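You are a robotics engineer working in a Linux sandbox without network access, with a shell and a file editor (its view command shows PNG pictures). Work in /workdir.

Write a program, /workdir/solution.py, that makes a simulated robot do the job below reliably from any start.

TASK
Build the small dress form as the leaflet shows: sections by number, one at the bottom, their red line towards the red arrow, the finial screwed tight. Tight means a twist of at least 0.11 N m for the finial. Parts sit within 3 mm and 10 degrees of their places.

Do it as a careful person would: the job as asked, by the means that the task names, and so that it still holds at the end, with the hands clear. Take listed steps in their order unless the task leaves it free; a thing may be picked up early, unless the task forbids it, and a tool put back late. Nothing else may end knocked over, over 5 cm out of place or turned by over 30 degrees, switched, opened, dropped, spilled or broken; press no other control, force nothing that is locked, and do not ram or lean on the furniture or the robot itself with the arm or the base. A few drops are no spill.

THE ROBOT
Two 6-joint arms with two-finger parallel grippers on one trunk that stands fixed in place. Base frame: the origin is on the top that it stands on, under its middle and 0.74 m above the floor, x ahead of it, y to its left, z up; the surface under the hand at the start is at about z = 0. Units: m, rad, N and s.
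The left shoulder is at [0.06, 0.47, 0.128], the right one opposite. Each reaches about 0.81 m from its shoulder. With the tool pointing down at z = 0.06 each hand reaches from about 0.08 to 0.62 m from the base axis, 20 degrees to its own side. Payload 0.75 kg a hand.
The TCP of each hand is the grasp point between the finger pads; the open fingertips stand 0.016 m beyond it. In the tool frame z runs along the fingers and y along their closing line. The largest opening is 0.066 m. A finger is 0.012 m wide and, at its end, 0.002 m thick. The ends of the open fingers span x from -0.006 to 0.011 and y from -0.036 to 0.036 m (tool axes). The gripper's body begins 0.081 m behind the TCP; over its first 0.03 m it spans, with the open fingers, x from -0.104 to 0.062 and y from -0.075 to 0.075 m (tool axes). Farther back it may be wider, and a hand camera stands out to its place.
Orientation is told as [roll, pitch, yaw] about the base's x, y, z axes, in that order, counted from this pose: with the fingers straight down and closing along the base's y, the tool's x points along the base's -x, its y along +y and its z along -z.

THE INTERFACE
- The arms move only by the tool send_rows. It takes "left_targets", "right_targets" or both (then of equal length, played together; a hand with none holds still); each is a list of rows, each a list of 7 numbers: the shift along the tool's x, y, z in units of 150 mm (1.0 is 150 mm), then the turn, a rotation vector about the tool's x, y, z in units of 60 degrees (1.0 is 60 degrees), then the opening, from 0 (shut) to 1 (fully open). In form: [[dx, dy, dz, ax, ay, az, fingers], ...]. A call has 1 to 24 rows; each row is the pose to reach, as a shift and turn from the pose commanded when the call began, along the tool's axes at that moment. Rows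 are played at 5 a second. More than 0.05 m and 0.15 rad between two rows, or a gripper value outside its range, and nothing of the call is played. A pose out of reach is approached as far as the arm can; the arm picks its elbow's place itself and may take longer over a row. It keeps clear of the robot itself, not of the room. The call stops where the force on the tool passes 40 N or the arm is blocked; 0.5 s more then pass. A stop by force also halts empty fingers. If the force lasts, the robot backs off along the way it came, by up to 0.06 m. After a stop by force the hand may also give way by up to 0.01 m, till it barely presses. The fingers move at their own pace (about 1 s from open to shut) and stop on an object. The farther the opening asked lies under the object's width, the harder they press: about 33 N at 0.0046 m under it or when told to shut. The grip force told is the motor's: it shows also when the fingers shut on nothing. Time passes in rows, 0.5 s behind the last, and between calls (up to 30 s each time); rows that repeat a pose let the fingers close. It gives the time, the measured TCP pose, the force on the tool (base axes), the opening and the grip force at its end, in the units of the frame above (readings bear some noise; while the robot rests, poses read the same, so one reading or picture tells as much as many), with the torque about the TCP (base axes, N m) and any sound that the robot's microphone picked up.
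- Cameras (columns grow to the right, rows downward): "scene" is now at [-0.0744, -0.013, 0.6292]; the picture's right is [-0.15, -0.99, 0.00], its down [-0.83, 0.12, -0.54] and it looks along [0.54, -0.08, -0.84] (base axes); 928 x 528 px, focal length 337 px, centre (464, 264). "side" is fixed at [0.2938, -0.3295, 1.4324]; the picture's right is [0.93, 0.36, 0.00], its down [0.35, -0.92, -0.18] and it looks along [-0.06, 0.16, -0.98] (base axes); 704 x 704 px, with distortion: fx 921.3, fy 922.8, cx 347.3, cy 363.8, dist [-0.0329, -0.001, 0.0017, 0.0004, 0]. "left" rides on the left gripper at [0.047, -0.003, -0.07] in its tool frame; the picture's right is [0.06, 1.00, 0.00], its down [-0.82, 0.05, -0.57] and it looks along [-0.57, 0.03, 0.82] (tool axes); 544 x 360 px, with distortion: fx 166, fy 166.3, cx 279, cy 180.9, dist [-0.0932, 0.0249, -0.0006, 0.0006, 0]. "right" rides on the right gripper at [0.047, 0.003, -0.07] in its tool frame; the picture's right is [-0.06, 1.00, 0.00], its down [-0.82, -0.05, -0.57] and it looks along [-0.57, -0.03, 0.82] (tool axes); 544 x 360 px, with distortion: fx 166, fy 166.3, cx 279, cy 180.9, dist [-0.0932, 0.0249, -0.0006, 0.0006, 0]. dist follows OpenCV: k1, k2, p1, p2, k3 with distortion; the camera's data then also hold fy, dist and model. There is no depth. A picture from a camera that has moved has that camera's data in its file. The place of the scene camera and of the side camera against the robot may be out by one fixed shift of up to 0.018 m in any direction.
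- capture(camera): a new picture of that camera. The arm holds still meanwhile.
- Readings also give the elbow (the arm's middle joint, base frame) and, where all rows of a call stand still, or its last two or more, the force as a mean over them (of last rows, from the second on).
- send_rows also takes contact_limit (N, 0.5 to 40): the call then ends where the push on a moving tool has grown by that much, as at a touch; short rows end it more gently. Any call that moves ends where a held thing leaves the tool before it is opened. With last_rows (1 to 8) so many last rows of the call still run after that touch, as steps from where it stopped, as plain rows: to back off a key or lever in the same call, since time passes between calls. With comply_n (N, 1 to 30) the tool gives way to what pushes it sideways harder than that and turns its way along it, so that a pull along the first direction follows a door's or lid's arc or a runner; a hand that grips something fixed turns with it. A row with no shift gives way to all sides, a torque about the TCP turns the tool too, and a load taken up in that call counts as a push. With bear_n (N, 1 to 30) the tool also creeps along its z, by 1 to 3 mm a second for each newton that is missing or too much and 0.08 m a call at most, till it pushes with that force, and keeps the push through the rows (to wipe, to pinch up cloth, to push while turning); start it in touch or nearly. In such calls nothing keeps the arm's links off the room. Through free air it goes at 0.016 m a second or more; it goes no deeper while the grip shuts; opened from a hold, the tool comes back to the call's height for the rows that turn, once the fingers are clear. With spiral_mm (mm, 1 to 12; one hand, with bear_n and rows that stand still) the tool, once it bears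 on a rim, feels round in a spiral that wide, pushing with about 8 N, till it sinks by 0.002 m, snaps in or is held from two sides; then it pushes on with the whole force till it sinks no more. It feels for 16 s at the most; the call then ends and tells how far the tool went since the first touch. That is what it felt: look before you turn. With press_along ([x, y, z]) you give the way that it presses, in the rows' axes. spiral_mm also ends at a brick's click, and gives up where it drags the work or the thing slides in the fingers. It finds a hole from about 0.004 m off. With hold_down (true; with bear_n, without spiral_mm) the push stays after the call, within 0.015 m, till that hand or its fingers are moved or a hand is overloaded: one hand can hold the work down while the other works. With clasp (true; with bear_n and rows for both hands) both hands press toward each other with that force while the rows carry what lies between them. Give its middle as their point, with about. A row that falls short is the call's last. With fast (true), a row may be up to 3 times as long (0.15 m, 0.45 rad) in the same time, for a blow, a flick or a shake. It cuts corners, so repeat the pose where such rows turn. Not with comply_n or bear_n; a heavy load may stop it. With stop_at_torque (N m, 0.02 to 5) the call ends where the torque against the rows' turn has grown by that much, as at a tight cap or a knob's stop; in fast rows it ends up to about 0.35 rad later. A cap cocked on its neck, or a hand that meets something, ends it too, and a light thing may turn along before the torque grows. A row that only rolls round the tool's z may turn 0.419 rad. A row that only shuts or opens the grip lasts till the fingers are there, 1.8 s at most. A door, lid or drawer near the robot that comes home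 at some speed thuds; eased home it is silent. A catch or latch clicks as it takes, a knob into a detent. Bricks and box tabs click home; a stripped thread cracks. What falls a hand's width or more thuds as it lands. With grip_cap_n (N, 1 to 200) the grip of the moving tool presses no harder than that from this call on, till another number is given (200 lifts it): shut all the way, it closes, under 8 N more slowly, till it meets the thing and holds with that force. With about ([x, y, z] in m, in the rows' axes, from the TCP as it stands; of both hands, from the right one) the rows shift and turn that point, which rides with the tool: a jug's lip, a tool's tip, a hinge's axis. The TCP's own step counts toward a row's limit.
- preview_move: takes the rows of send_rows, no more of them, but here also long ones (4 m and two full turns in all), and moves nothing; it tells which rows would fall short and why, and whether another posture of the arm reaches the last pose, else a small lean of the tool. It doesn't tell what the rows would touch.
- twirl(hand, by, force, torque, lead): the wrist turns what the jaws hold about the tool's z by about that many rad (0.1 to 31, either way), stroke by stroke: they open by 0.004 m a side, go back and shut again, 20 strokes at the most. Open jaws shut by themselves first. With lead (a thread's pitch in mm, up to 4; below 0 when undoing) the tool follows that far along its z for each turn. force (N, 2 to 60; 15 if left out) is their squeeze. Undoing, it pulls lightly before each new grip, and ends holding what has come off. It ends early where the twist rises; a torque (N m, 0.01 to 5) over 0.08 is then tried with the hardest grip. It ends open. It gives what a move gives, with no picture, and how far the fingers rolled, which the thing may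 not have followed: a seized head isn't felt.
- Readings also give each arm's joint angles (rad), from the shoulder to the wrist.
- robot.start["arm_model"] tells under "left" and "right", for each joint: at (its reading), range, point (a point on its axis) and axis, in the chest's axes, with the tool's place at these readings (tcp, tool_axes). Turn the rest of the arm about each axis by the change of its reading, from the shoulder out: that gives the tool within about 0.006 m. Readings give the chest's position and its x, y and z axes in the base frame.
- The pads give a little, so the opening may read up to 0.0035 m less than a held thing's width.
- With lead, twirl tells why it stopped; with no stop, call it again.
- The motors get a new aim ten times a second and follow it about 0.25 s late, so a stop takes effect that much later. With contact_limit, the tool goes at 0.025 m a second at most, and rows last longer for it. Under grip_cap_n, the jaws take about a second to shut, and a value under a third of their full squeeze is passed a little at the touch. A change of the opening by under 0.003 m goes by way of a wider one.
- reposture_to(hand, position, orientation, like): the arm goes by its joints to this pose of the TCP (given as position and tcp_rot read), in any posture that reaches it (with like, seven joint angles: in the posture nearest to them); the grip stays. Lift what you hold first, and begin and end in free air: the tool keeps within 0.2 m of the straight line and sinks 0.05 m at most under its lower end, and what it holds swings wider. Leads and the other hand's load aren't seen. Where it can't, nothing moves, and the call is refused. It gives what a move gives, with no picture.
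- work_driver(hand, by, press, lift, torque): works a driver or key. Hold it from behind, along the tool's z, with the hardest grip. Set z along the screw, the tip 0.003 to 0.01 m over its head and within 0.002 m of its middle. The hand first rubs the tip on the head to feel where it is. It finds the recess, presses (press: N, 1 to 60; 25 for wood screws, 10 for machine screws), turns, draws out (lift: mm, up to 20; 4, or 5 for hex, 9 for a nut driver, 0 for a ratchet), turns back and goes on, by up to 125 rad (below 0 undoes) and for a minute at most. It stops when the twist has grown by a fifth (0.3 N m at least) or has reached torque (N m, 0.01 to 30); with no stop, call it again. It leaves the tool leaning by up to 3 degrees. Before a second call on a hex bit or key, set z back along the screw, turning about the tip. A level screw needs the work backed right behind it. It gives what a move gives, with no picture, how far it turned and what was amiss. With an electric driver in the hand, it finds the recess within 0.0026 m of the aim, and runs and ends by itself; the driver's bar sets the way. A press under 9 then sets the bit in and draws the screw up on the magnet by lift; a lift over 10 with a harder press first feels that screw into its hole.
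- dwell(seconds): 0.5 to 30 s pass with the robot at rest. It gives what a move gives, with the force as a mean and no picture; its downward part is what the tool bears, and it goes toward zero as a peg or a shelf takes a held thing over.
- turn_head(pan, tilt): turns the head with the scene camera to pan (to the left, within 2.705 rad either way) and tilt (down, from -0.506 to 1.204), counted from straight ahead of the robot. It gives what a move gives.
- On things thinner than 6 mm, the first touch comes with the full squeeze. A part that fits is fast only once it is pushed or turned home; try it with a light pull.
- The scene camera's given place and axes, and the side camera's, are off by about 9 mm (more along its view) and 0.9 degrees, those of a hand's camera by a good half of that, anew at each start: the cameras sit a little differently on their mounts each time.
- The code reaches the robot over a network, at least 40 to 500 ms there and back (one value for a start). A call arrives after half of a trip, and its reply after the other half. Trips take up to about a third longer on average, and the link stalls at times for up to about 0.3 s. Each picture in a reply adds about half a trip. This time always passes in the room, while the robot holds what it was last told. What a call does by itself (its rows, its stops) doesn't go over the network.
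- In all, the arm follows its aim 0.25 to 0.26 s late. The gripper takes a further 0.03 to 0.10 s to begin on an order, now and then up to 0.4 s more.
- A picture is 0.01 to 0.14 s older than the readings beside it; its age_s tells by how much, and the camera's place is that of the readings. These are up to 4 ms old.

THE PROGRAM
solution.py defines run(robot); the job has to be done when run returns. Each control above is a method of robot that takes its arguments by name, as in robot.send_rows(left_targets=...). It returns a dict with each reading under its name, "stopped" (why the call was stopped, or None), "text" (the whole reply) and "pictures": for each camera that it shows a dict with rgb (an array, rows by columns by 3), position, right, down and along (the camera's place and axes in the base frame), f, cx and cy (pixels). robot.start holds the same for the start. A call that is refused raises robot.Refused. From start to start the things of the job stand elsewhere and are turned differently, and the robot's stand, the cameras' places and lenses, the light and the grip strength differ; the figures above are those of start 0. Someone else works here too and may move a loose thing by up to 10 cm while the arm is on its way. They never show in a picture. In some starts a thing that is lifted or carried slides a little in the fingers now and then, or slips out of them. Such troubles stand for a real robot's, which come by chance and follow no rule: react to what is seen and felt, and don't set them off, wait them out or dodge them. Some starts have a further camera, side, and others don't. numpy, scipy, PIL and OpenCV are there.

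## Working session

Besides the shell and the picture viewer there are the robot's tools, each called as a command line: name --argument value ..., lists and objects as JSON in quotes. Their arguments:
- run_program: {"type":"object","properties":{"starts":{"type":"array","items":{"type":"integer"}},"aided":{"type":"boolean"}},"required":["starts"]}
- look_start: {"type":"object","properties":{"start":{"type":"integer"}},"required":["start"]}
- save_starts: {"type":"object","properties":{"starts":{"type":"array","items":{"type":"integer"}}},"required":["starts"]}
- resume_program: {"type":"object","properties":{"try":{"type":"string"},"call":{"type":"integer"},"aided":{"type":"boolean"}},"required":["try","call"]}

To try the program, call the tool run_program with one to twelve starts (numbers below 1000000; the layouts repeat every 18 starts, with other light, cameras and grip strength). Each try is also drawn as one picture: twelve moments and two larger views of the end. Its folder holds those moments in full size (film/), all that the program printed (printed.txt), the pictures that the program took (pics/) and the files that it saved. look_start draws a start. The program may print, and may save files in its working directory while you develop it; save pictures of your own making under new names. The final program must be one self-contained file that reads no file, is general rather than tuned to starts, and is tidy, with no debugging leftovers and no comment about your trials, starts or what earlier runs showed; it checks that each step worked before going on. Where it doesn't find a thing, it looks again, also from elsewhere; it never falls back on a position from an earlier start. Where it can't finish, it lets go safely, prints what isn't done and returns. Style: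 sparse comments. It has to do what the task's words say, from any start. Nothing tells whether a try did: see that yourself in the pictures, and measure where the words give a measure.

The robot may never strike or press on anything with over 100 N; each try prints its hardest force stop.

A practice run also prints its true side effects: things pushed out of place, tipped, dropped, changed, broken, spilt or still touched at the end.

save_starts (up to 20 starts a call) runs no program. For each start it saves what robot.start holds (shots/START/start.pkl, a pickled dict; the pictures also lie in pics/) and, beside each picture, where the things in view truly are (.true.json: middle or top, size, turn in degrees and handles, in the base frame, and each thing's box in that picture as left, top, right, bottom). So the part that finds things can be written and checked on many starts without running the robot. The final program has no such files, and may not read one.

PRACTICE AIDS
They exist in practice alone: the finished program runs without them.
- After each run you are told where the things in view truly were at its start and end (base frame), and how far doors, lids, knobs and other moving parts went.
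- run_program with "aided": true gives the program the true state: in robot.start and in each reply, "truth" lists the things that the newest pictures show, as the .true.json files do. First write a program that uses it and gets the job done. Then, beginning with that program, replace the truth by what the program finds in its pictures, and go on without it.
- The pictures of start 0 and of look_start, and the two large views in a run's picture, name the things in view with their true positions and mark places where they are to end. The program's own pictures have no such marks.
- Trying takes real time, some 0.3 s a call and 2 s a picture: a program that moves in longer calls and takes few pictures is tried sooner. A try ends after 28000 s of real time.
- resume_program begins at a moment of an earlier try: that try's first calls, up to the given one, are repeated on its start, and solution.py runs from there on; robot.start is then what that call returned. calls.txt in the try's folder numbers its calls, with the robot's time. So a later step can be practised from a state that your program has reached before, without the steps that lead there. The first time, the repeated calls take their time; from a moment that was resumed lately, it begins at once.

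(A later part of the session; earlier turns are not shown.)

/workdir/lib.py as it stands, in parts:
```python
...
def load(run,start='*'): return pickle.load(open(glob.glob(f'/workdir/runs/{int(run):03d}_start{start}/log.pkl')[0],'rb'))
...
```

```bash
cd /workdir && ls runs/ runs/013_start8 && cat runs/013_start8/printed.txt | cut -c1-220 | head -150
```

```text
runs/:
000_start0
002_start7
003_start7
004_start2
006_start8
007_start8
008_start22
008_start3
008_start8
009_start8
010_start3
010_start8
011_start8
012_start8
013_start8

runs/013_start8:
calls.txt
film
film.png
log.pkl
pics
printed.txt
solution.py
   2     1s v1 left look [17.0 2.2 -0.2 | -5.2 1.8 3.1] rest [0.0 0.0 0.1 | -0.1 0.0 0.0]
   2     1s v2 right look [46.6 11.3 -3.6 | -0.1 1.2 -1.7] rest [0.0 0.1 0.0 | 0.0 0.0 -0.0]
   7    11s v4 right look [-2.6 -15.9 -1.0 | -0.3 -0.7 0.1] rest [0.1 -0.1 -0.1 | -0.0 -0.1 -0.0]
  10    19s v5 right look [-0.5 0.2 0.4 | -0.1 0.5 0.0] rest [-0.0 -0.0 0.2 | -0.0 0.2 0.0]
  12    24s v6 right look [0.3 0.9 0.2 | -0.2 -0.1 0.1] rest [0.1 0.3 0.1 | -0.1 -0.0 0.1]
  14    29s v7 right look [-0.8 3.5 1.4 | 0.2 0.2 0.5] rest [-0.2 0.2 0.4 | -0.1 0.0 0.0]
  16    32s v8 right look [-1.1 1.0 0.8 | 0.1 -0.1 -0.0] rest [-0.4 0.5 0.0 | -0.0 -0.0 -0.0]
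  18    35s v9 right look [0.4 -1.2 -0.9 | 0.4 -0.0 0.2] rest [0.0 0.0 -0.2 | 0.1 -0.0 0.1]
  21    44s v10 left look [6.0 -4.9 0.2 | 0.3 0.8 0.3] rest [-0.3 0.1 -0.1 | 0.1 0.1 -0.0]
  24    52s v11 left look [-2.8 -0.9 -0.1 | 0.2 -0.4 -0.1] rest [-0.3 0.1 0.0 | 0.0 -0.1 -0.1]
  26    57s v12 left look [-0.7 0.5 -0.1 | -0.1 -0.2 -0.1] rest [-0.2 0.2 -0.1 | -0.0 -0.1 -0.1]
  28    62s v13 left look [-1.5 4.4 -0.6 | 0.2 0.4 0.1] rest [-0.1 0.4 0.0 | -0.0 -0.1 -0.0]
  30    65s v14 left look [1.4 -0.7 -1.2 | -0.0 -0.1 0.0] rest [0.4 -0.2 -0.3 | -0.1 -0.0 -0.0]
  32    68s v15 left look [1.8 2.1 -1.0 | -0.5 0.2 0.0] rest [0.4 0.4 -0.2 | -0.2 0.1 0.1]
  32    68s v16 plan pole [70.0 160.0 132.5] yaw -90.0 tilt 0.0 left lean 56 spot None 0.0s
  34    73s v16 left look [-0.8 0.9 -1.2 | -0.0 -0.1 -0.2] rest [-0.4 0.2 -0.3 | -0.0 -0.1 -0.2]
  36    78s v17 left   settle 1 [-0.2 -0.2 -0.2 | 0.2 -0.2 0.1]
  37    80s v17 left gripped at [70.0 164.2 74.4] lag [-2.2 -1.4 1.3 | -0.1 0.1 -0.2] F [-6.3  1.8  1. ] T [-0.03 -0.01  0.08] gap 9.2
  41    85s v17 left look [-0.2 -0.9 -0.3 | 0.1 0.0 -0.2] rest [-0.1 -0.5 -0.2 | 0.1 0.0 -0.1]
  42    85s v19 pole end [0.3 1.5 26.5 | -0.8 -1.0 -0.2] moved [0.3 1.9 0.4 | -0.2 -0.5 -0.0] 0.6280606 (true [-53.0 3.0 192.0] yaw -90 tilt 2)
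  49    98s v19 left   settle 5 [0.3 0.8 -0.2 | 0.3 0.0 -0.1]
  50   100s v19 left probe [2.9 -3.4 0.6 | -0.9 -0.3 0.2] at [-47.2 0.2 108.5] lag [3.2 -2.3 9.7 | -0.7 -0.4 0.1] F [0.  1.8 9.4] T [ 0.07  0.14 -0.29] gap 9.1
  52   102s v19 left look [0.2 1.4 -0.6 | -0.4 -0.0 -0.2] rest [-0.0 0.9 -0.4 | -0.3 -0.0 -0.1]
  53   102s v21 pole end [-4.6 2.7 7.5 | 1.2 0.2 -0.4] moved [0.2 -1.8 0.1 | 0.1 -0.3 0.0] 0.6077922 (true [-55.0 0.0 173.0] yaw -90 tilt 1)
  60   115s v21 left   settle 5 [-1.0 1.6 -1.0 | 0.7 0.2 -0.1]
  61   117s v21 left probe [2.4 -3.0 0.7 | -0.8 -0.7 0.2] at [-48.0 2.2 108.4] lag [1.8 -1.4 4.5 | -0.0 -0.4 -0.1] F [ 0.2 -0.2  5.2] T [ 0.    0.07 -0.21] gap 9.1
  63   118s v21 left look [0.3 1.0 -0.1 | -0.2 -0.0 -0.2] rest [0.1 0.7 -0.0 | -0.2 -0.0 -0.1]
  64   118s v23 pole end [-2.2 1.2 11.6 | 0.6 0.7 0.1] moved [-0.1 0.1 0.1 | -0.0 0.1 -0.0] 0.61881346 (true [-51.0 0.0 178.0] yaw -90 tilt 1)
  71   131s v23 left   settle 5 [0.6 0.2 -0.6 | 0.3 -0.1 0.1]
  72   133s v23 left probe [2.2 -4.6 1.2 | -1.1 -0.4 0.2] at [-48.0 1.0 108.9] lag [2.9 -2.9 10.9 | -1.0 -0.5 0.2] F [-2.   3.1  9.9] T [ 0.09 -0.13  0.15] gap 9.1
  74   135s v23 left look [0.3 0.6 -0.2 | -0.3 -0.0 -0.2] rest [0.1 0.4 -0.1 | -0.2 -0.0 -0.1]
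  75   135s v25 pole end [-1.8 3.7 2.7 | 1.6 0.5 -0.3] moved [0.1 -0.9 -0.5 | -0.3 -0.0 -0.0] 0.60329735 (true [-51.0 0.0 170.0] yaw -90 tilt 2)
  82   148s v25 left   settle 5 [-1.2 0.4 -1.2 | 0.0 0.0 0.2]
  83   150s v25 left probe [0.6 -0.7 -5.5 | 0.2 -0.3 0.0] at [-49.6 4.0 102.7] lag [1.0 -1.2 2.5 | 0.3 -0.6 -0.1] F [-2.   1.5  1.9] T [ 0.08 -0.2   0.23] gap 9.1
  84   152s v25 left push [0.7 -0.6 -15.4 | -0.2 -0.4 0.0] at [-49.6 4.5 92.8] lag [1.0 -1.8 3.0 | 0.0 -0.9 -0.2] F [-0.5  0.4  4.2] T [ 0.11 -0.16  0.11] gap 9.1
  85   154s v25 left push [0.6 -0.5 -20.0 | -0.3 -0.2 -0.1] at [-49.4 4.8 88.3] lag [1.3 -2.1 5.0 | -0.3 -1.0 -0.4] F [ 1.4 -2.7  3.4] T [ 0.04 -0.18  0.09] gap 9.1
  86   156s v25 left push [0.5 -0.4 -23.6 | -0.3 0.4 0.5] at [-48.9 4.8 84.7] lag [2.2 -2.1 7.7 | -0.8 -0.4 0.1] F [1.4 0.4 6.4] T [ 0.01  0.11 -0.2 ] gap 9.1
  87   158s v25 left push [1.2 -2.3 -23.6 | -0.7 0.0 0.5] at [-48.6 3.4 84.6] lag [3.0 -4.0 13.8 | -1.5 -0.3 0.5] F [-2.9  5.4 14.2] T [ 0.18 -0.01  0.03] gap 9.2
  88   160s v25 left ease [0.6 -1.6 -23.8 | -0.3 -0.4 -0.1] at [-49.6 3.6 84.5] lag [0.0 -1.4 3.1 | -0.3 0.0 -0.2] F [ 0.9 -0.8  2.2] T [-0.3   0.24 -0.22] gap 9.1
  89   162s v25 left opened at [-49.5 4.4 82.8] lag [0.2 -0.5 1.4 | 0.3 -0.3 -0.3] F [0.4 0.3 1. ] T [-0.13  0.2  -0.16] gap 66.0
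  91   164s v25 left look [-0.4 -0.7 0.1 | -0.0 -0.1 0.0] rest [-0.3 -0.5 0.0 | -0.0 -0.1 0.0]
  91   164s v26 PLACED pole (true [-50.0 0.0 143.0] yaw -90 tilt 0) [-0.0 0.0 -0.5 | 0.0 0.0 0.0] pole (true [-50.0 0.0 143.0] yaw -90 tilt 0)
  91   164s v26 plan spacer [-131.0 -374.0 29.0] yaw 134.0 tilt 0.0 right lean 56 spot None 0.0s
  94   174s v26 right look [-0.5 -0.3 0.9 | -0.2 -0.1 -0.1] rest [-0.3 -0.1 0.4 | -0.1 -0.0 -0.0]
  95   176s v27    >> send_rows {} right hand out of reach, approached as far as the arm can: row 1 (row 1: the arm would meet the robot's body; short by 0.004 m and 0.0 rad)
  96   177s v27    >> send_rows {} right hand out of reach, approached as far as the arm can: row 1 (row 1: the arm would meet the robot's body; short by 0.016 m and 0.0 rad)
  96   177s v27 right   settle 0 [0.4 -0.7 43.8 | -0.1 -0.2 -0.0]
  97   179s v27 right gripped at [-131.7 -379.7 81.3] lag [-1.4 -0.4 -0.9 | -0.1 -0.0 -0.1] F [ 2.  -0.3  1.3] T [-0.14  0.01  0.  ] gap 0.0
 100   185s v27 right look [4.6 2.7 4.8 | -0.6 0.5 0.5] rest [-0.0 0.1 0.2 | 0.0 0.0 0.1]
 103   189s v29 right look [0.3 0.5 0.8 | -0.2 0.1 0.0] rest [-0.0 -0.0 0.0 | -0.0 0.0 0.0]
 104   189s v31 in hand [-81.5 -373.5 -267.3 | -0.1 0.4 -135.7] (true [-131.0 -374.0 29.0] yaw 134 tilt 0) pole (true [-50.0 0.0 143.0] yaw -90 tilt 0) gap 0.0
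 107   203s v31 right   settle 2 [-86.1 -194.0 -83.7 | -0.6 0.6 0.2]
 108   203s v31 right look [-2.4 0.0 1.9 | -0.5 0.0 -0.3] rest [-0.6 -0.7 0.3 | -0.2 0.1 -0.2]
 108   203s v32 in hand [-75.3 -552.3 -184.3 | -0.6 -0.9 -135.7] (true [-131.0 -374.0 29.0] yaw 134 tilt 0) pole (true [-50.0 0.0 143.0] yaw -90 tilt 0) gap 0.0
 109   209s v32 right   settle 0 [-117.7 -339.2 -46.1 | 1.9 -1.0 0.2]
 110   209s v32 right look [-0.9 -1.2 -0.5 | -0.1 0.0 -0.1] rest [-0.4 -0.8 -0.1 | -0.1 0.0 -0.1]
 110   209s v33 in hand [-38.4 -587.0 -137.7 | -0.3 1.9 -136.0] (true [-131.0 -374.0 29.0] yaw 134 tilt 0) pole (true [-50.0 0.0 143.0] yaw -90 tilt 0) gap 0.0
 111   212s v33    >> send_rows {} right hand out of reach, approached as far as the arm can: row 9 (row 9: the arm is stretched; short by 0.004 m and 0.0 rad)
 111   212s v33 right   settle 0 [-91.4 -364.0 -34.7 | -0.6 0.2 -0.4]
 112   215s v33 right probe [-0.2 -0.1 -21.1 | -1.5 0.5 0.0] at [-103.2 218.0 100.1] lag [-0.1 0.1 -24.3 | -1.7 0.6 0.0] F [ 8.  25.  -1.3] T [-0.25 -0.04  0.05] gap 0.0
 113   216s v33 right low [-0.5 -0.1 11.7 | -0.2 -0.1 -0.3] at [-103.5 217.9 84.1] lag [0.0 0.0 0.0 | 0.0 0.0 0.0] F [ 9.2 27.6 -3. ] T [-0.22 -0.02  0.09] gap 0.0
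 114   218s v33 right seated [-54.9 223.7 7.2 | 0.7 -0.1 0.2] at [-104.9 219.0 79.5] lag [-2.4 1.8 16.2 | 1.1 -0.2 0.2] F [ 6.1 14.5 -0.3] T [-0.28 -0.07  0.11] gap 0.0
 115   220s v33 right opened at [-103.5 217.9 74.7] lag [-1.1 0.6 11.3 | 0.9 -0.4 0.1] F [ 2.8  7.2 -1.8] T [-0.08  0.12  0.05] gap 65.6
 117   223s v33 right look [0.5 -0.9 0.7 | 0.0 0.2 0.1] rest [0.2 -0.6 0.4 | 0.0 0.1 0.0]
 117   223s v34 PLACED spacer (true [-131.0 -374.0 29.0] yaw 134 tilt 0) [-81.0 -374.0 -34.0 | -0.0 -0.0 -136.0] pole (true [-50.0 0.0 143.0] yaw -90 tilt 0)
 117   223s v34 plan section 1 [24.6 -253.9 20.0] yaw 125.0 tilt 0.0 right lean 0 spot [-90.0 -180.0 20.0] yaw -150.0 tilt 0.0 0.5s
 117   223s v34 route shortfall 0.012439335104606371 0.003748250489299279 0.03300000000000003
 120   233s v34 right look [0.2 -0.3 -0.2 | 0.1 0.2 -0.1] rest [0.2 -0.2 -0.1 | 0.1 0.1 -0.0]
 127   246s v35 right   settle 5 [-0.4 0.4 -0.4 | 0.1 0.3 -0.4]
 128   247s v35 right gripped at [21.1 -251.3 30.1] lag [-2.8 2.7 1.7 | 1.7 0.8 -0.0] F [3.8 4.2 0. ] T [-0.2   0.17  0.02] gap 54.0
 131   256s v35 right set down [-1.4 0.4 -0.0 | -0.1 0.2 0.3] at [-93.5 -183.0 30.0] lag [0.6 5.0 15.5 | 2.5 -0.7 0.2] F [-1.2  0.4  6.9] T [-0.12  0.05  0.09] gap 54.0
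 133   259s v35 plan section 1 [-90.0 -180.0 20.0] yaw -150.0 tilt 0.0 right lean 56 spot None 0.0s
 136   268s v35 right look [-0.0 0.0 0.2 | 0.1 0.1 0.2] rest [0.0 0.0 0.1 | 0.1 0.1 0.1]
 141   278s v36 right   settle 4 [-0.4 0.4 -0.5 | 0.4 -0.1 0.1]
 142   280s v36 right gripped at [-95.0 -183.7 28.9] lag [0.9 3.6 9.1 | 1.8 -0.3 -0.1] F [0.5 5.1 0.3] T [-0.04  0.15  0.14] gap 54.6
 145   287s v36 right look [7.5 -1.0 1.1 | 0.1 0.7 0.5] rest [0.3 0.1 0.0 | 0.0 -0.0 -0.1]
 148   291s v38 right look [-0.7 -1.4 -0.0 | 0.1 -0.1 -0.0] rest [-0.1 -0.3 0.2 | -0.0 -0.0 0.0]
 149   291s v40 in hand [-0.0 0.8 -0.6 | -0.3 0.7 -0.8] (true [-49.0 2.0 288.0] yaw -91 tilt 1) pole (true [-50.0 0.0 143.0] yaw -90 tilt 0) gap 0.0546
 155   302s v40 right   settle 5 [-0.3 -1.3 -2.6 | -0.8 0.4 -0.3]
 156   302s v40 right look [-0.2 -1.8 -0.7 | 0.3 0.0 -0.1] rest [0.0 -0.1 0.2 | 0.1 -0.0 -0.0]
 156   302s v41 in hand [-0.8 0.1 -0.1 | 0.4 0.4 -0.4] (true [-49.0 -2.0 286.0] yaw -91 tilt 1) pole (true [-50.0 0.0 143.0] yaw -90 tilt 0) gap 0.0546
 160   309s v41 right   settle 4 [0.3 0.1 -0.4 | -0.3 0.2 -0.2]
 161   309s v41 right look [1.7 -1.1 -0.8 | 0.2 0.1 0.2] rest [0.0 -0.0 0.0 | 0.0 -0.0 0.1]
 161   309s v42 in hand [0.0 -0.1 0.5 | 0.6 0.2 -0.3] (true [-47.0 0.0 286.0] yaw -91 tilt 1) pole (true [-50.0 0.0 143.0] yaw -90 tilt 0) gap 0.0546
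 162   312s v42 right probe [-1.0 0.6 3.5 | 0.6 -0.0 0.5] at [-48.2 -3.9 278.4] lag [-2.1 -7.1 22.1 | 2.5 -0.4 0.4] F [0.6 1.7 5.3] T [-0.24  0.02  0.14] gap 54.6
 163   316s v42 right low [-3.3 1.4 14.6 | -0.3 -0.1 0.5] at [-50.4 -3.1 118.0] lag [0.1 -0.4 22.5 | 2.4 -0.7 0.0] F [ 0.2 -1.7  1.9] T [-0.01  0.02  0.05] gap 54.6
 164   319s v42 right seated [0.2 2.1 -1.8 | 0.1 0.3 0.3] at [-47.9 -2.5 101.5] lag [0.1 2.3 23.8 | 2.5 -0.5 0.3] F [ 0.1 -1.9  5.1] T [-0.08  0.04  0.23] gap 54.6
 165   320s v42 right opened at [-47.7 -2.5 101.2] lag [0.3 2.3 23.4 | 2.7 -0.8 0.4] F [2.1 1.8 3.4] T [0.01 0.04 0.29] gap 66.0
 167   322s v42 right look [0.0 -0.7 -0.5 | 0.1 0.0 0.1] rest [-0.0 -0.5 -0.4 | 0.1 -0.0 0.1]
 167   322s v43 PLACED section 1 (true [-48.0 0.0 54.0] yaw -90 tilt 0) [0.1 -0.0 -40.0 | 0.0 0.0 0.0] pole (true [-50.0 0.0 143.0] yaw -90 tilt 0)
 167   322s v43 plan section 2 [-116.3 183.8 20.0] yaw 115.0 tilt 0.0 left lean 0 spot [-60.0 150.0 20.0] yaw -90.0 tilt 0.0 0.3s
 170   332s v43 left look [0.2 -1.8 0.3 | 0.1 -0.1 -0.0] rest [0.2 -1.2 0.2 | 0.0 -0.1 -0.0]
 172   336s v44 left   settle 1 [-0.3 0.1 -0.8 | 0.2 -0.1 -0.0]
 173   338s v44 left gripped at [-116.6 180.1 29.1] lag [1.9 -2.2 3.7 | -0.2 -0.4 -0.3] F [ 1.1 -2.5  5.8] T [ 0.37 -0.05 -0.03] gap 55.5
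 177   349s v44 left set down [1.0 -1.3 1.9 | -0.3 -0.2 -0.1] at [-57.1 152.2 31.9] lag [0.7 -2.7 3.9 | -0.3 -0.2 -0.2] F [0.  0.3 4.6] T [0.19 0.06 0.01] gap 55.5
 179   352s v44 plan section 2 [-60.0 150.0 20.0] yaw -90.0 tilt 0.0 left lean 56 spot None 0.0s
 182   362s v44 left look [-0.7 -0.7 -0.0 | 0.1 -0.1 0.0] rest [-0.5 -0.5 -0.1 | 0.1 -0.1 -0.0]
 184   366s v45 left   settle 1 [0.2 -0.4 0.4 | 0.0 -0.3 0.3]
 185   368s v45 left gripped at [-58.3 151.1 29.6] lag [2.9 -2.9 3.9 | -0.3 -0.6 -0.1] F [-0.1 -1.   2.8] T [-0.01 -0.06  0.11] gap 55.3
 188   373s v45 left look [-0.2 -3.6 1.5 | 0.6 0.0 0.0] rest [0.0 -0.4 -0.4 | 0.1 0.0 -0.0]
 191   377s v47 left look [-3.0 -2.4 -0.2 | 0.3 -0.2 0.3] rest [-0.1 -0.5 -0.5 | 0.1 0.0 0.0]
 192   377s v49 in hand [-0.0 1.7 -0.8 | -0.0 0.0 0.5] (true [-47.0 2.0 285.0] yaw -89 tilt 0) pole (true [-50.0 0.0 143.0] yaw -90 tilt 0) gap 0.0553
 195   383s v49 left   settle 3 [-0.1 0.3 -0.1 | -0.0 -0.2 -0.1]
 196   383s v49 left look [-2.6 -2.0 0.1 | 0.2 -0.2 0.3] rest [-0.1 -0.4 -0.3 | 0.0 0.0 0.1]
 196   383s v50 in hand [-0.0 1.3 -0.1 | 0.1 0.3 0.5] (true [-48.0 0.0 286.0] yaw -89 tilt 0) pole (true [-50.0 0.0 143.0] yaw -90 tilt 0) gap 0.0553
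 197   386s v50 left probe [-2.6 0.3 2.9 | -0.3 -0.0 -0.3] at [-50.7 3.7 278.4] lag [-1.3 -0.0 2.0 | 0.2 -0.3 -0.4] F [1.6 0.5 4.5] T [ 0.18  0.04 -0.17] gap 55.3
 198   390s v50 left low [2.5 1.0 17.0 | 0.1 -0.3 0.7] at [-45.6 4.4 142.4] lag [0.4 -0.8 4.5 | -0.1 -0.5 -0.0] F [ 1.4 -0.3  3.8] T [ 0.08  0.04 -0.15] gap 55.3
 199   392s v50 left seated [-0.0 -1.0 -4.4 | 0.0 -0.0 0.2] at [-48.1 3.6 120.9] lag [0.7 -0.7 3.0 | -0.1 -0.5 0.1] F [1.  0.  3.6] T [ 0.04 -0.03 -0.1 ] gap 55.3
 200   393s v50 left opened at [-48.2 3.7 120.7] lag [0.6 -0.7 2.8 | -0.3 -0.5 0.2] F [0.2 0.7 4.7] T [ 0.07 -0.15  0.13] gap 66.0
 202   396s v50 left look [0.5 0.6 -0.3 | -0.2 0.1 -0.3] rest [0.2 0.3 -0.2 | -0.1 0.0 -0.2]
 202   396s v51 PLACED section 2 (true [-48.0 0.0 76.0] yaw -89 tilt 0) [0.1 -0.0 -40.0 | 0.0 0.0 1.0] pole (true [-50.0 0.0 143.0] yaw -90 tilt 0)
 202   396s v51 plan section 3 [17.0 -156.9 20.0] yaw 173.0 tilt 0.0 right lean 0 spot [0.0 -150.0 20.0] yaw -90.0 tilt 0.0 0.3s
 205   405s v51 right look [-0.4 -0.3 0.0 | 0.1 0.0 0.0] rest [-0.2 -0.2 0.0 | 0.1 0.0 0.0]
 212   418s v52 right   settle 5 [-0.3 0.1 2.8 | 0.3 -0.2 -0.1]
 213   420s v52 right gripped at [19.9 -156.4 34.4] lag [-2.1 2.9 12.3 | 2.2 0.1 0.2] F [-7.1 -9.3 -0.1] T [ 0.13 -0.21  0.02] gap 46.2
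 216   428s v52 right set down [-0.1 1.1 6.8 | 0.9 -0.7 0.5] at [0.0 -145.4 36.8] lag [1.8 3.8 17.0 | 2.7 -0.7 -0.1] F [1.5 1.8 4.8] T [-0.28  0.08  0.03] gap 46.2
 218   431s v52 plan section 3 [0.0 -150.0 20.0] yaw -90.0 tilt 0.0 right lean 56 spot None 0.0s
 220   436s v52 right look [-0.1 -0.2 -0.2 | 0.1 0.1 0.1] rest [-0.1 -0.1 -0.1 | 0.0 0.0 0.1]
 225   445s v53 right   settle 4 [-0.3 0.7 -1.0 | -0.1 0.3 0.3]
 226   448s v53 right gripped at [1.3 -151.8 29.5] lag [-3.1 1.9 4.4 | 1.5 0.8 0.1] F [ 0.5  0.4 -0.6] T [-0.1  -0.07 -0.19] gap 48.0
 229   453s v53 right look [3.0 1.4 0.5 | -0.0 0.2 0.3] rest [0.2 0.4 -0.0 | 0.1 -0.0 0.0]
 232   457s v55 right look [-2.6 2.3 1.3 | -0.3 -0.3 -0.4] rest [0.1 0.1 0.0 | -0.0 -0.0 -0.1]
 233   457s v57 in hand [-0.2 -0.4 -0.9 | -1.1 0.8 0.2] (true [-50.0 0.0 296.0] yaw -90 tilt 1) pole (true [-50.0 0.0 143.0] yaw -90 tilt 0) gap 0.048
 234   460s v57 right probe [-1.3 -0.0 -3.3 | -0.2 0.1 -0.1] at [-51.2 -4.5 282.8] lag [-1.0 -7.2 19.6 | 2.2 -0.4 -0.0] F [3.3 2.6 5. ] T [-0.22 -0.02  0.2 ] gap 48.0
 235   464s v57 right low [-2.1 2.4 18.8 | 0.2 -0.3 0.6] at [-52.0 -2.0 166.1] lag [-0.2 -1.3 23.6 | 2.4 -0.8 0.1] F [1.7 1.9 4.2] T [-0.08  0.04  0.26] gap 48.0
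 236   466s v57 right seated [-2.6 1.0 -4.6 | -0.1 0.4 0.5] at [-52.4 -3.6 142.7] lag [-2.0 0.5 22.0 | 2.3 -0.4 0.6] F [0.  0.  3.5] T [-0.03  0.07  0.22] gap 48.0
 237   468s v57 right opened at [-51.3 -4.0 142.3] lag [-0.9 0.1 21.5 | 2.3 -0.6 0.3] F [1.9 1.5 2. ] T [0.03 0.17 0.19] gap 66.0
 239   470s v57 right look [0.3 0.6 -0.1 | 0.0 -0.0 0.1] rest [0.1 0.5 -0.1 | 0.0 -0.0 0.1]
 239   470s v58 PLACED section 3 (true [-51.0 0.0 98.0] yaw -90 tilt 0) [-1.1 -0.0 -40.0 | 0.0 0.0 0.0] pole (true [-53.0 0.0 143.0] yaw -90 tilt 2)
 239   470s v58 plan section 4 [80.4 411.2 20.0] yaw -82.0 tilt 0.0 left lean 30 spot None 0.0s
 242   480s v58 left look [-0.8 -0.3 -1.2 | -0.0 0.1 0.0] rest [-0.5 -0.2 -1.0 | 0.0 0.0 -0.0]
 244   484s v59 left   settle 1 [0.4 0.5 -0.3 | 0.1 -0.2 0.1]
 245   487s v59 left gripped at [79.0 411.8 30.0] lag [1.8 -2.8 2.5 | -0.5 -0.4 -0.2] F [-4.2 -1.3  2.6] T [ 0.11 -0.25  0.15] gap 41.7
 248   493s v59 left look [2.3 4.3 -1.3 | -0.7 0.3 0.0] rest [0.2 0.7 0.0 | -0.1 0.0 0.1]
 251   497s v61 left look [0.7 -0.4 -0.7 | -0.1 0.0 0.1] rest [0.3 -0.3 -0.4 | -0.1 -0.0 0.1]
 252   497s v63 in hand [-1.1 0.4 1.2 | 0.3 0.2 0.3] (true [-55.0 0.0 290.0] yaw -90 tilt 0) pole (true [-53.0 0.0 143.0] yaw -90 tilt 2) gap 0.0417
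 257   506s v63 left   settle 5 [-0.1 -0.5 0.8 | 0.2 -0.2 0.0]
 258   506s v63 left look [-0.0 -0.3 -0.3 | -0.0 -0.0 0.0] rest [0.1 -0.2 -0.2 | -0.0 0.0 0.0]
 258   506s v64 in hand [-1.3 -0.3 1.2 | 0.1 0.5 0.3] (true [-58.0 -1.0 291.0] yaw -90 tilt 0) pole (true [-53.0 0.0 143.0] yaw -90 tilt 2) gap 0.0417
 259   509s v64 left probe [-0.4 -0.8 -2.1 | 0.2 0.2 0.3] at [-57.2 -0.5 278.3] lag [2.3 -2.6 -8.3 | 1.3 0.2 0.1] F [  7.1 -11.7   5.2] T [ 0.32  0.09 -0.08] gap 41.7
 260   512s v64 left low [0.8 2.3 22.8 | -0.4 -0.6 0.2] at [-56.0 2.6 193.5] lag [1.2 0.9 5.1 | 0.2 -0.7 0.1] F [0.9 0.2 4.9] T [ 0.29  0.06 -0.1 ] gap 41.7
 261   515s v64 left seated [-4.0 -0.4 -3.4 | -0.2 -0.1 0.0] at [-55.4 0.5 167.3] lag [3.2 1.0 4.6 | 0.0 -0.7 0.0] F [ 2.2 -1.1  4.1] T [ 0.21  0.05 -0.09] gap 41.7
 262   516s v64 left opened at [-58.1 -0.8 166.3] lag [0.4 -0.3 3.6 | 0.0 -0.6 -0.2] F [1.1 0.  3.5] T [ 0.17  0.08 -0.07] gap 65.7
 264   518s v64 left look [0.7 0.4 0.2 | -0.1 0.1 -0.0] rest [0.4 0.2 0.1 | -0.1 0.1 0.0]
 264   518s v65 PLACED section 4 (true [-54.0 -1.0 120.0] yaw -90 tilt 0) [-2.6 -1.0 -40.0 | 0.0 0.0 0.0] pole (true [-53.0 0.0 143.0] yaw -90 tilt 2)
 264   518s v65 plan section 5 [-70.6 -285.2 20.0] yaw -105.0 tilt 0.0 right lean 30 spot None 0.0s
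 267   527s v65 right look [-0.5 -0.2 -0.0 | -0.0 -0.1 -0.1] rest [-0.4 -0.2 0.0 | -0.0 -0.1 -0.1]
 269   532s v66 right   settle 1 [-0.2 0.5 0.3 | 0.3 -0.2 0.4]
 270   534s v66 right gripped at [-75.7 -285.0 30.7] lag [1.0 5.8 10.6 | 2.9 -0.7 0.3] F [-2.1  1.1  2.5] T [ 0.09 -0.25 -0.19] gap 54.0
 273   540s v66 right look [-1.6 -7.6 -5.2 | 1.3 -0.4 0.2] rest [0.0 -0.2 -0.6 | 0.1 -0.0 -0.0]
```

View /workdir/start0/pics/000_scene.png

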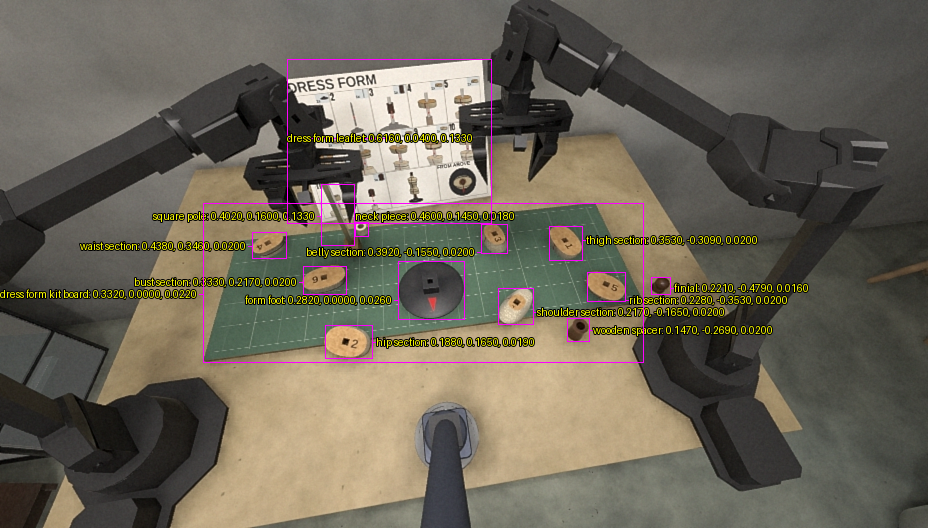

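```bash
cd /workdir && tail -42 runs/013_start8/printed.txt | cut -c1-200; tail -12 runs/013_start8/calls.txt | cut -c1-150; cat shots/8/pics/*scene*.true.json | python3 -c "
import json,sys
d=json.load(sys.stdin)
for t in (d if isinstance(d,list) else d['things']): print(t)" | cut -c1-400
```

```text
 321   634s v80 right look [-2.2 1.6 -2.1 | 0.1 -0.3 -0.0] rest [-0.0 0.7 -0.9 | 0.2 0.0 0.1]
 324   638s v82 right look [0.5 -2.5 -1.8 | 0.5 -0.0 0.2] rest [0.0 0.2 -0.5 | 0.1 -0.0 0.1]
 325   638s v84 in hand [-1.3 0.6 1.2 | -0.3 0.4 0.6] (true [-53.0 2.0 291.0] yaw -89 tilt 1) pole (true [-51.0 -2.0 143.0] yaw -90 tilt 1) gap 0.0469
 331   649s v84 right   settle 5 [-1.2 -0.0 0.2 | 0.1 -0.2 -0.1]
 332   649s v84 right look [0.8 -2.2 -1.6 | 0.4 0.0 0.1] rest [0.2 0.1 -0.5 | 0.0 -0.0 0.1]
 332   649s v85 in hand [-1.9 0.7 1.1 | -0.4 0.6 0.7] (true [-54.0 -4.0 291.0] yaw -89 tilt 1) pole (true [-51.0 -2.0 143.0] yaw -90 tilt 1) gap 0.0469
 338   659s v85 right   settle 5 [-0.4 -0.4 1.6 | 0.1 0.1 -0.0]
 339   659s v85 right look [0.8 -2.7 -1.5 | 0.5 0.1 0.2] rest [0.0 0.1 -0.3 | 0.1 -0.0 0.1]
 339   659s v86 in hand [-1.8 1.1 1.3 | -0.5 0.6 0.7] (true [-53.0 -4.0 293.0] yaw -89 tilt 1) pole (true [-51.0 -2.0 143.0] yaw -90 tilt 1) gap 0.0467
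 340   662s v86 right probe [0.0 1.9 -0.6 | -0.2 0.1 -0.1] at [-51.3 -4.2 281.8] lag [2.4 0.6 -4.2 | -0.6 0.1 -0.5] F [10.  18.   9.1] T [-0.23  0.07  0.04] gap 46.7
 341   664s v86 right low [-0.6 0.5 15.4 | 0.0 -0.1 0.3] at [-52.0 -5.6 252.1] lag [0.6 1.4 -3.7 | -0.6 -0.1 -0.1] F [ 9.2 18.4  6.4] T [-0.29 -0.01  0.02] gap 46.7
 342   666s v86 right seated [-1.5 -6.2 -3.4 | -0.2 0.2 -0.1] at [-52.0 -7.2 233.3] lag [0.1 0.2 -4.1 | -0.7 0.2 -0.1] F [ 8.  17.2  5.6] T [-0.29  0.03  0.03] gap 46.7
 343   667s v86 right opened at [-52.0 -6.8 233.1] lag [0.2 0.6 -4.3 | -0.3 0.0 -0.2] F [ 8.1 15.8  4.7] T [-0.29 -0.02  0.06] gap 65.8
 345   670s v86 right look [0.2 -3.2 -2.2 | 0.6 -0.0 0.1] rest [0.0 -0.8 -0.8 | 0.2 -0.0 0.0]
 345   670s v87 PLACED section 7 (true [-52.0 -2.0 186.0] yaw -90 tilt 0) [-1.5 -2.0 -40.0 | 0.0 0.0 0.0] pole (true [-51.0 -2.0 143.0] yaw -90 tilt 1)
 345   670s v87 plan neck piece [20.0 219.0 18.0] yaw -51.0 tilt 0.0 left lean 24 spot None 0.0s
 348   679s v87 left look [-0.2 -0.7 -0.1 | 0.1 0.1 -0.0] rest [-0.2 -0.6 -0.1 | 0.1 0.1 -0.0]
 350   684s v88 left   settle 1 [0.3 0.3 -0.9 | -0.1 -0.0 0.1]
 351   686s v88 left gripped at [19.5 218.6 27.3] lag [0.3 -1.4 2.5 | -0.4 -0.3 -0.2] F [ 0.3 -1.3  2.6] T [ 0.1   0.   -0.07] gap 25.5
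 354   691s v88 left look [2.4 2.2 -0.0 | -0.3 0.4 0.1] rest [0.3 0.6 0.1 | -0.1 0.1 0.1]
 357   695s v90 left look [1.6 2.1 -0.7 | -0.4 0.2 0.0] rest [0.4 0.5 -0.2 | -0.1 0.0 0.1]
 358   695s v92 in hand [-0.7 -0.6 -1.3 | -0.1 0.4 36.4] (true [-51.0 0.0 283.0] yaw -54 tilt 3) pole (true [-51.0 -2.0 143.0] yaw -90 tilt 1) gap 0.025
 364   706s v92 left   settle 5 [-1.0 0.6 2.3 | 0.3 0.2 -0.0]
 365   706s v92 left look [1.8 2.1 -0.3 | -0.4 0.2 0.0] rest [0.3 0.5 0.1 | -0.1 0.0 0.1]
 365   706s v93 in hand [-0.6 -1.3 -0.9 | -0.3 0.1 36.4] (true [-53.0 -4.0 286.0] yaw -54 tilt 2) pole (true [-51.0 -2.0 143.0] yaw -90 tilt 1) gap 0.025
 366   709s v93 left probe [0.1 -0.6 -4.3 | 0.2 0.1 0.4] at [-52.3 -3.3 274.4] lag [2.1 -1.7 -8.3 | 1.2 0.0 0.3] F [  8.1 -13.3   6.6] T [0.28 0.12 0.  ] gap 25.0
 367   710s v93 left low [-0.4 -0.6 14.6 | 0.4 0.2 -0.1] at [-52.8 -3.3 272.3] lag [0.9 -2.7 -8.6 | 1.6 0.2 0.2] F [  7.2 -13.1   6.3] T [ 0.3   0.06 -0.02] gap 25.0
 368   712s v93 left seated [-2.8 -2.7 -2.3 | -0.4 -0.1 0.0] at [-52.8 -2.6 255.4] lag [0.6 -2.4 -8.0 | 1.2 0.2 0.1] F [  6.6 -11.5   4.6] T [ 0.33  0.06 -0.03] gap 25.0
 369   714s v93 left opened at [-52.4 -2.4 255.6] lag [1.1 -2.2 -7.8 | 1.2 0.0 0.2] F [ 3.4 -5.4 -0.4] T [-0.2  -0.09  0.01] gap 65.6
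 371   716s v93 left look [1.9 1.4 -0.2 | -0.2 0.3 -0.1] rest [0.4 0.3 -0.1 | -0.0 0.0 -0.0]
 371   716s v94 PLACED neck piece (true [-52.0 -3.0 206.0] yaw -43 tilt 0) [-2.0 -3.0 -40.0 | 0.0 0.0 47.0] pole (true [-51.0 -2.0 143.0] yaw -90 tilt 1)
 371   716s v94 plan finial [17.0 -361.0 25.0] yaw 42.0 tilt 0.0 right lean 30 spot None 0.0s
 374   725s v94 right look [-0.2 0.5 0.1 | -0.1 0.0 -0.0] rest [-0.1 0.4 0.1 | -0.1 0.0 -0.0]
 380   736s v95 right   settle 5 [0.1 0.4 0.3 | -0.1 -0.2 -0.3]
 381   738s v95 right gripped at [16.5 -361.2 36.0] lag [0.2 2.7 1.3 | 1.4 0.1 0.1] F [6.  1.8 0.5] T [-0.12 -0.09  0.03] gap 25.5
 384   744s v95 right look [1.5 0.3 -1.3 | 0.2 0.1 0.0] rest [0.4 0.6 -0.7 | 0.1 -0.0 -0.0]
 387   748s v97 right look [1.4 -0.5 -0.9 | 0.2 0.2 0.1] rest [0.2 0.2 -0.6 | 0.1 0.0 0.0]
 388   748s v99 in hand [-1.1 -0.7 -0.7 | 0.0 0.5 139.6] (true [-49.0 -1.0 289.0] yaw 49 tilt 1) pole (true [-51.0 -2.0 143.0] yaw -90 tilt 1) gap 0.0255
 390   752s v99 right   settle 2 [-0.2 -0.3 -0.0 | 0.2 -0.2 -0.0]
 391   752s v99 right look [0.3 -0.9 -1.4 | 0.2 0.0 -0.0] rest [0.2 0.1 -0.7 | 0.0 0.0 -0.1]
 391   752s v100 in hand [-0.9 -0.2 0.5 | -0.4 0.4 139.7] (true [-52.0 -4.0 290.0] yaw 49 tilt 0) pole (true [-51.0 -2.0 143.0] yaw -90 tilt 1) gap 0.0255
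 392   752s v100 right look [1.0 -1.2 -1.1 | 0.3 0.1 0.0] rest [0.2 -0.0 -0.5 | 0.0 0.0 -0.0]
382 740.1 s send_rows
383 744.0 s send_rows
384 744.3 s capture
385 744.8 s capture
386 747.9 s send_rows
387 748.2 s capture
388 748.7 s capture
389 750.6 s send_rows
390 752.2 s send_rows
391 752.6 s capture
392 753.1 s capture
393 753.6 s capture
{'name': 'wooden spacer', 'centre': [0.201, -0.324, 0.029], 'size': [0.03, 0.03, 0.04], 'yaw': 134.0, 'tilt': 0, 'foot_top_z': [0.009, 0.049], 'box': [650, 355, 678, 380]}
{'name': 'thigh section', 'centre': [0.355, -0.205, 0.02], 'size': [0.085, 0.057, 0.022], 'yaw': 125.0, 'tilt': 0, 'foot_top_z': [0.009, 0.031], 'box': [562, 278, 601, 310]}
{'name': 'hip section', 'centre': [0.214, 0.233, 0.02], 'size': [0.085, 0.057, 0.022], 'yaw': 115.0, 'tilt': 0, 'foot_top_z': [0.009, 0.031], 'box': [335, 326, 382, 361]}
{'name': 'belly section', 'centre': [0.349, -0.107, 0.02], 'size': [0.077, 0.052, 0.022], 'yaw': 173.0, 'tilt': 0, 'foot_top_z': [0.009, 0.031], 'box': [521, 280, 546, 313]}
{'name': 'waist section', 'centre': [0.411, 0.461, 0.02], 'size': [0.066, 0.044, 0.022], 'yaw': -82.0, 'tilt': 0, 'foot_top_z': [0.009, 0.031], 'box': [267, 248, 300, 268]}
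{'name': 'rib section', 'centre': [0.257, -0.234, 0.02], 'size': [0.077, 0.057, 0.022], 'yaw': -105.0, 'tilt': 0, 'foot_top_z': [0.009, 0.031], 'box': [585, 320, 627, 351]}
{'name': 'bust section', 'centre': [0.206, 0.386, 0.02], 'size': [0.085, 0.058, 0.022], 'yaw': -168.0, 'tilt': 0, 'foot_top_z': [0.009, 0.031], 'box': [262, 319, 297, 363]}
{'name': 'shoulder section', 'centre': [0.197, -0.064, 0.02], 'size': [0.09, 0.051, 0.022], 'yaw': -176.0, 'tilt': 0, 'foot_top_z': [0.009, 0.031], 'box': [500, 340, 529, 388]}
{'name': 'neck piece', 'centre': [0.352, 0.269, 0.018], 'size': [0.027, 0.027, 0.018], 'yaw': -51.0, 'tilt': 0, 'foot_top_z': [0.009, 0.027], 'box': [353, 277, 367, 292]}
{'name': 'square pole', 'centre': [0.402, 0.21, 0.133], 'size': [0.01, 0.01, 0.247], 'yaw': -90.0, 'tilt': 0, 'foot_top_z': [0.009, 0.256], 'box': [365, 180, 392, 262]}
{'name': 'finial', 'centre': [0.349, -0.311, 0.025], 'size': [0.027, 0.027, 0.032], 'yaw': 42.0, 'tilt': 0, 'foot_top_z': [0.009, 0.041], 'box': [625, 291, 643, 308]}
{'name': 'form foot', 'centre': [0.282, 0.05, 0.026], 'size': [0.136, 0.136, 0.034], 'yaw': -90.0, 'tilt': 0, 'foot_top_z': [0.009, 0.043], 'box': [423, 291, 491, 351]}
{'name': 'dress form kit board', 'centre': [0.332, 0.05, 0.022], 'size': [0.86, 0.28, 0.044], 'yaw': -90.0, 'tilt': 0, 'foot_top_z': [0.0, 0.044], 'box': [232, 242, 691, 381]}
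```

```bash
cd /workdir && python3 -c "
import pickle
s=pickle.load(open('shots/8/start.pkl','rb'))
print(s['arm_model']['right'])
print([k for k in s])
"; cat dry.py; cat src/x1.py; ls v | head -100
```

```text
{'at': [0.00157, -0.06702, 0.0, 1.73172, 0.00017, 1.49086, -0.00559], 'range': [[-3.05433, 3.05433], [-1.81514, 1.22173], [0.0, 0.0], [0.03491, 3.10669], [-3.05433, 3.05433], [-1.8326, 2.19911], [-3.05433, 3.05433]], 'point': [[0.06, -0.47, -0.048], [0.06, -0.47, 0.0], [0.06, -0.47, 0.0], [0.0993, -0.4699, 0.3034], [0.2984, -0.4696, 0.2846], [0.398, -0.4695, 0.2752], [0.3965, -0.4695, 0.1705]], 'axis': [[0.0, 0.0, 1.0], [-0.0016, 1.0, 0.0], [0.0, 0.0, 0.0], [-0.0016, 1.0, 0.0], [0.9956, 0.0015, -0.0937], [-0.0015, 1.0, 0.0001], [-0.0139, 0.0001, -0.9999]], 'slides': [False, False, False, False, False, False, False], 'tcp': [0.3953, -0.4695, 0.0755], 'tool_axes': [[-0.9999, -0.0063, 0.0131], [-0.0063, 1.0, 0.0002], [-0.0131, 0.0001, -0.9999]]}
['stopped', 'text', 'clock', 'left_position', 'left_tcp_rot', 'left_force', 'left_torque', 'left_finger_gap', 'left_gripper_force', 'left_joint angles', 'left_elbow', 'right_position', 'right_tcp_rot', 'right_force', 'right_torque', 'right_finger_gap', 'right_gripper_force', 'right_joint angles', 'right_elbow', 'chest position', 'chest axes', 'head pan, tilt', 'pictures', 'arm_model']
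from lib import *
def truths(s):
    T={}
    for f in glob.glob(f'/workdir/shots/{s}/**/*.true.json',recursive=True)+glob.glob(f'/workdir/shots/{s+18}/**/*.true.json',recursive=True):
        j=json.load(open(f)); j=j if isinstance(j,list) else j.get('things',j)
        for t in j: T[t['name']]=t
    return T
def send(self,aims,**o):
    for a,b in zip([self.aim]+aims,aims):
        d=a-b
        assert norm(d[:3])<0.05 and norm(d[3:])<0.15,(d,)
    self.aim=self.read=aims[-1]; CLOCK[0]+=len(aims)*.2+.8; CLOCK[1]+=1; return True
Arm.send=send; DEAD_BAND*=0
import builtins,lib
lib.note=lambda *a: (print('  ',*a) if 'route' in a[0] else 0)
def make(s):
    TRUTH.clear();TRUTH.update(truths(s));CLOCK[:]=0,0
    f=Fake(s);j=Job(f);base=Pose([*-np.array(TRUTH['dress form kit board']['centre'][:2]),0])
    j.socket, j.holder = upright([-0.05, 0, 0.043], -90 * DEG), np.array([0.07, 0.16, 0.044])
    j.pole.hold = Z * (0.058 - j.pole.height / 2)
    j.arms=[Arm(f,n,base) for n in('left','right')]
    for p in j.parts:
        p.pose=true_pose(p)
        if p.pose is None: print('missing',p.name); continue
        t=truth(TN[p.name]).t*DEG
        if t>1: p.pose=Pose(p.pose.p,p.pose.R@rot(Y*t))
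        elif t>0:
            out=X*np.sign(p.pose.p[0]) if abs(p.pose.p[0])-.14>abs(p.pose.p[1])-.43 else Y*np.sign(p.pose.p[1])
            R=p.pose.R if p.digit else upright(Z,np.arctan2(out[1],out[0])).R
            p.pose=Pose(p.pose.p,rot(np.cross(Z,out)*t)@R)
    return j
if __name__=='__main__':
  for s in map(int,sys.argv[1:]):
    j=make(s); out=[]
    try:
        for a in j.arms: j.park(a)
        Arm.look=lambda *a,**k:None
        for a in j.arms[::-1]: j.use(a); j.calibrate(a)
    except Trouble as e: print('  calib',e)
    for p in j.parts:
        if p.pose is None: continue
        o=p.name[:2]+p.name[-1]+':'
        try:
          for k in range(3):
            t0=time.time();pl=next(j.plans(p),None)
            if pl is None: o+='NONE'+fp(p.pose); break
            arm,hand,spot=pl; j.use(arm); j.go(arm,raised(p.pose@hand,0.05) if p is not j.pole else p.pose@hand+Y*.05); arm.line(p.pose@hand); arm.load,arm.in_hand=p,hand.inv; arm.gap=p.width
            o+='%s%.0f'%(arm.name[0],180-hand.tilt/DEG)+('(%.0fs)'%(time.time()-t0) if time.time()-t0>2 else '')
            arm.line(raised(arm.pose,.05))
            if spot is None:
                final,lean=next(j.fitting_grasps(arm,p)); seat=j.seat(p)
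                j.go(arm,raised(seat@final,(0.267 if p is not j.pole else .043)+p.height/2-seat.p[2]+.02)); arm.line(seat@final); arm.load=None;p.pose=seat; arm.gap=OPEN;arm.line(arm.pose+(Y*arm.side*.075+Z*.02)); break
            j.go(arm,raised(spot@hand,.04)); arm.load=None; p.pose=spot; arm.gap=OPEN; arm.line(raised(spot@hand,.05))
        except Trouble as e: o+=str(e)
        for a in j.arms: a.load=None
        p.pose=j.seat(p); out.append(o)
    print(s,' '.join(out),'%.0fs'%CLOCK[0])
def main(robot):
    global DEAD_BAND
    rng = np.random.default_rng(0)
    for n in ('left', 'right'):
        a = Arm(robot, n, Pose())
        go(a, tool((0.28, 0.32 * a.side, 0.25), 0))
        go(a, tool((0.25, 0.03 * a.side, 0.14 if n == 'left' else 0.28), -a.side * 90 * DEG, 56 * DEG))
        P0 = a.aim
        for name, B, w in (('all', [1.5, 8, 6, 3, 3, 3], None), ('half', [1, 6, 4, 2, 2, 2], None), ('wrist', [1.5, 8, 6, 3, 3, 3], [1, 0, 0, 1, 1, 0]), ('wr0', [0.5, 8, 6, 1.5, 1.5, 1.5], [1, 0, 0, 1, 1, 0])):
            DEAD_BAND = np.array(B) / 1e3
            out = []
            for k in range(6):
                T = P0 + rng.uniform(-0.004, 0.004, 3); e = []
                for it in range(4):
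                    d = (T - a.read) * [1, 1, 1 if it == 0 else 0, 0, 0, 0]
                    if w is None or it == 0: q = a.joints(a.read + d)
                    else:
                        q = a.joints(a.read); at, ax = a.axes(q); J = np.cross(ax, a.read.p - at).T[:2] * w
                        q = q + J.T @ np.linalg.solve(J @ J.T + np.eye(2) * 1e-3, d[:2])
                    a.follow([q], rest=3); e.append(norm((T - a.read)[:2]) * 1e3)
                out.append(e)
            print(n, name, np.round(out, 1).tolist(), np.mean(out, 0).round(2))
        go(a, tool((0.28, 0.32 * a.side, 0.25), 0))
a.png
b.png
c.png
m0.png
m1.png
m2.png
```

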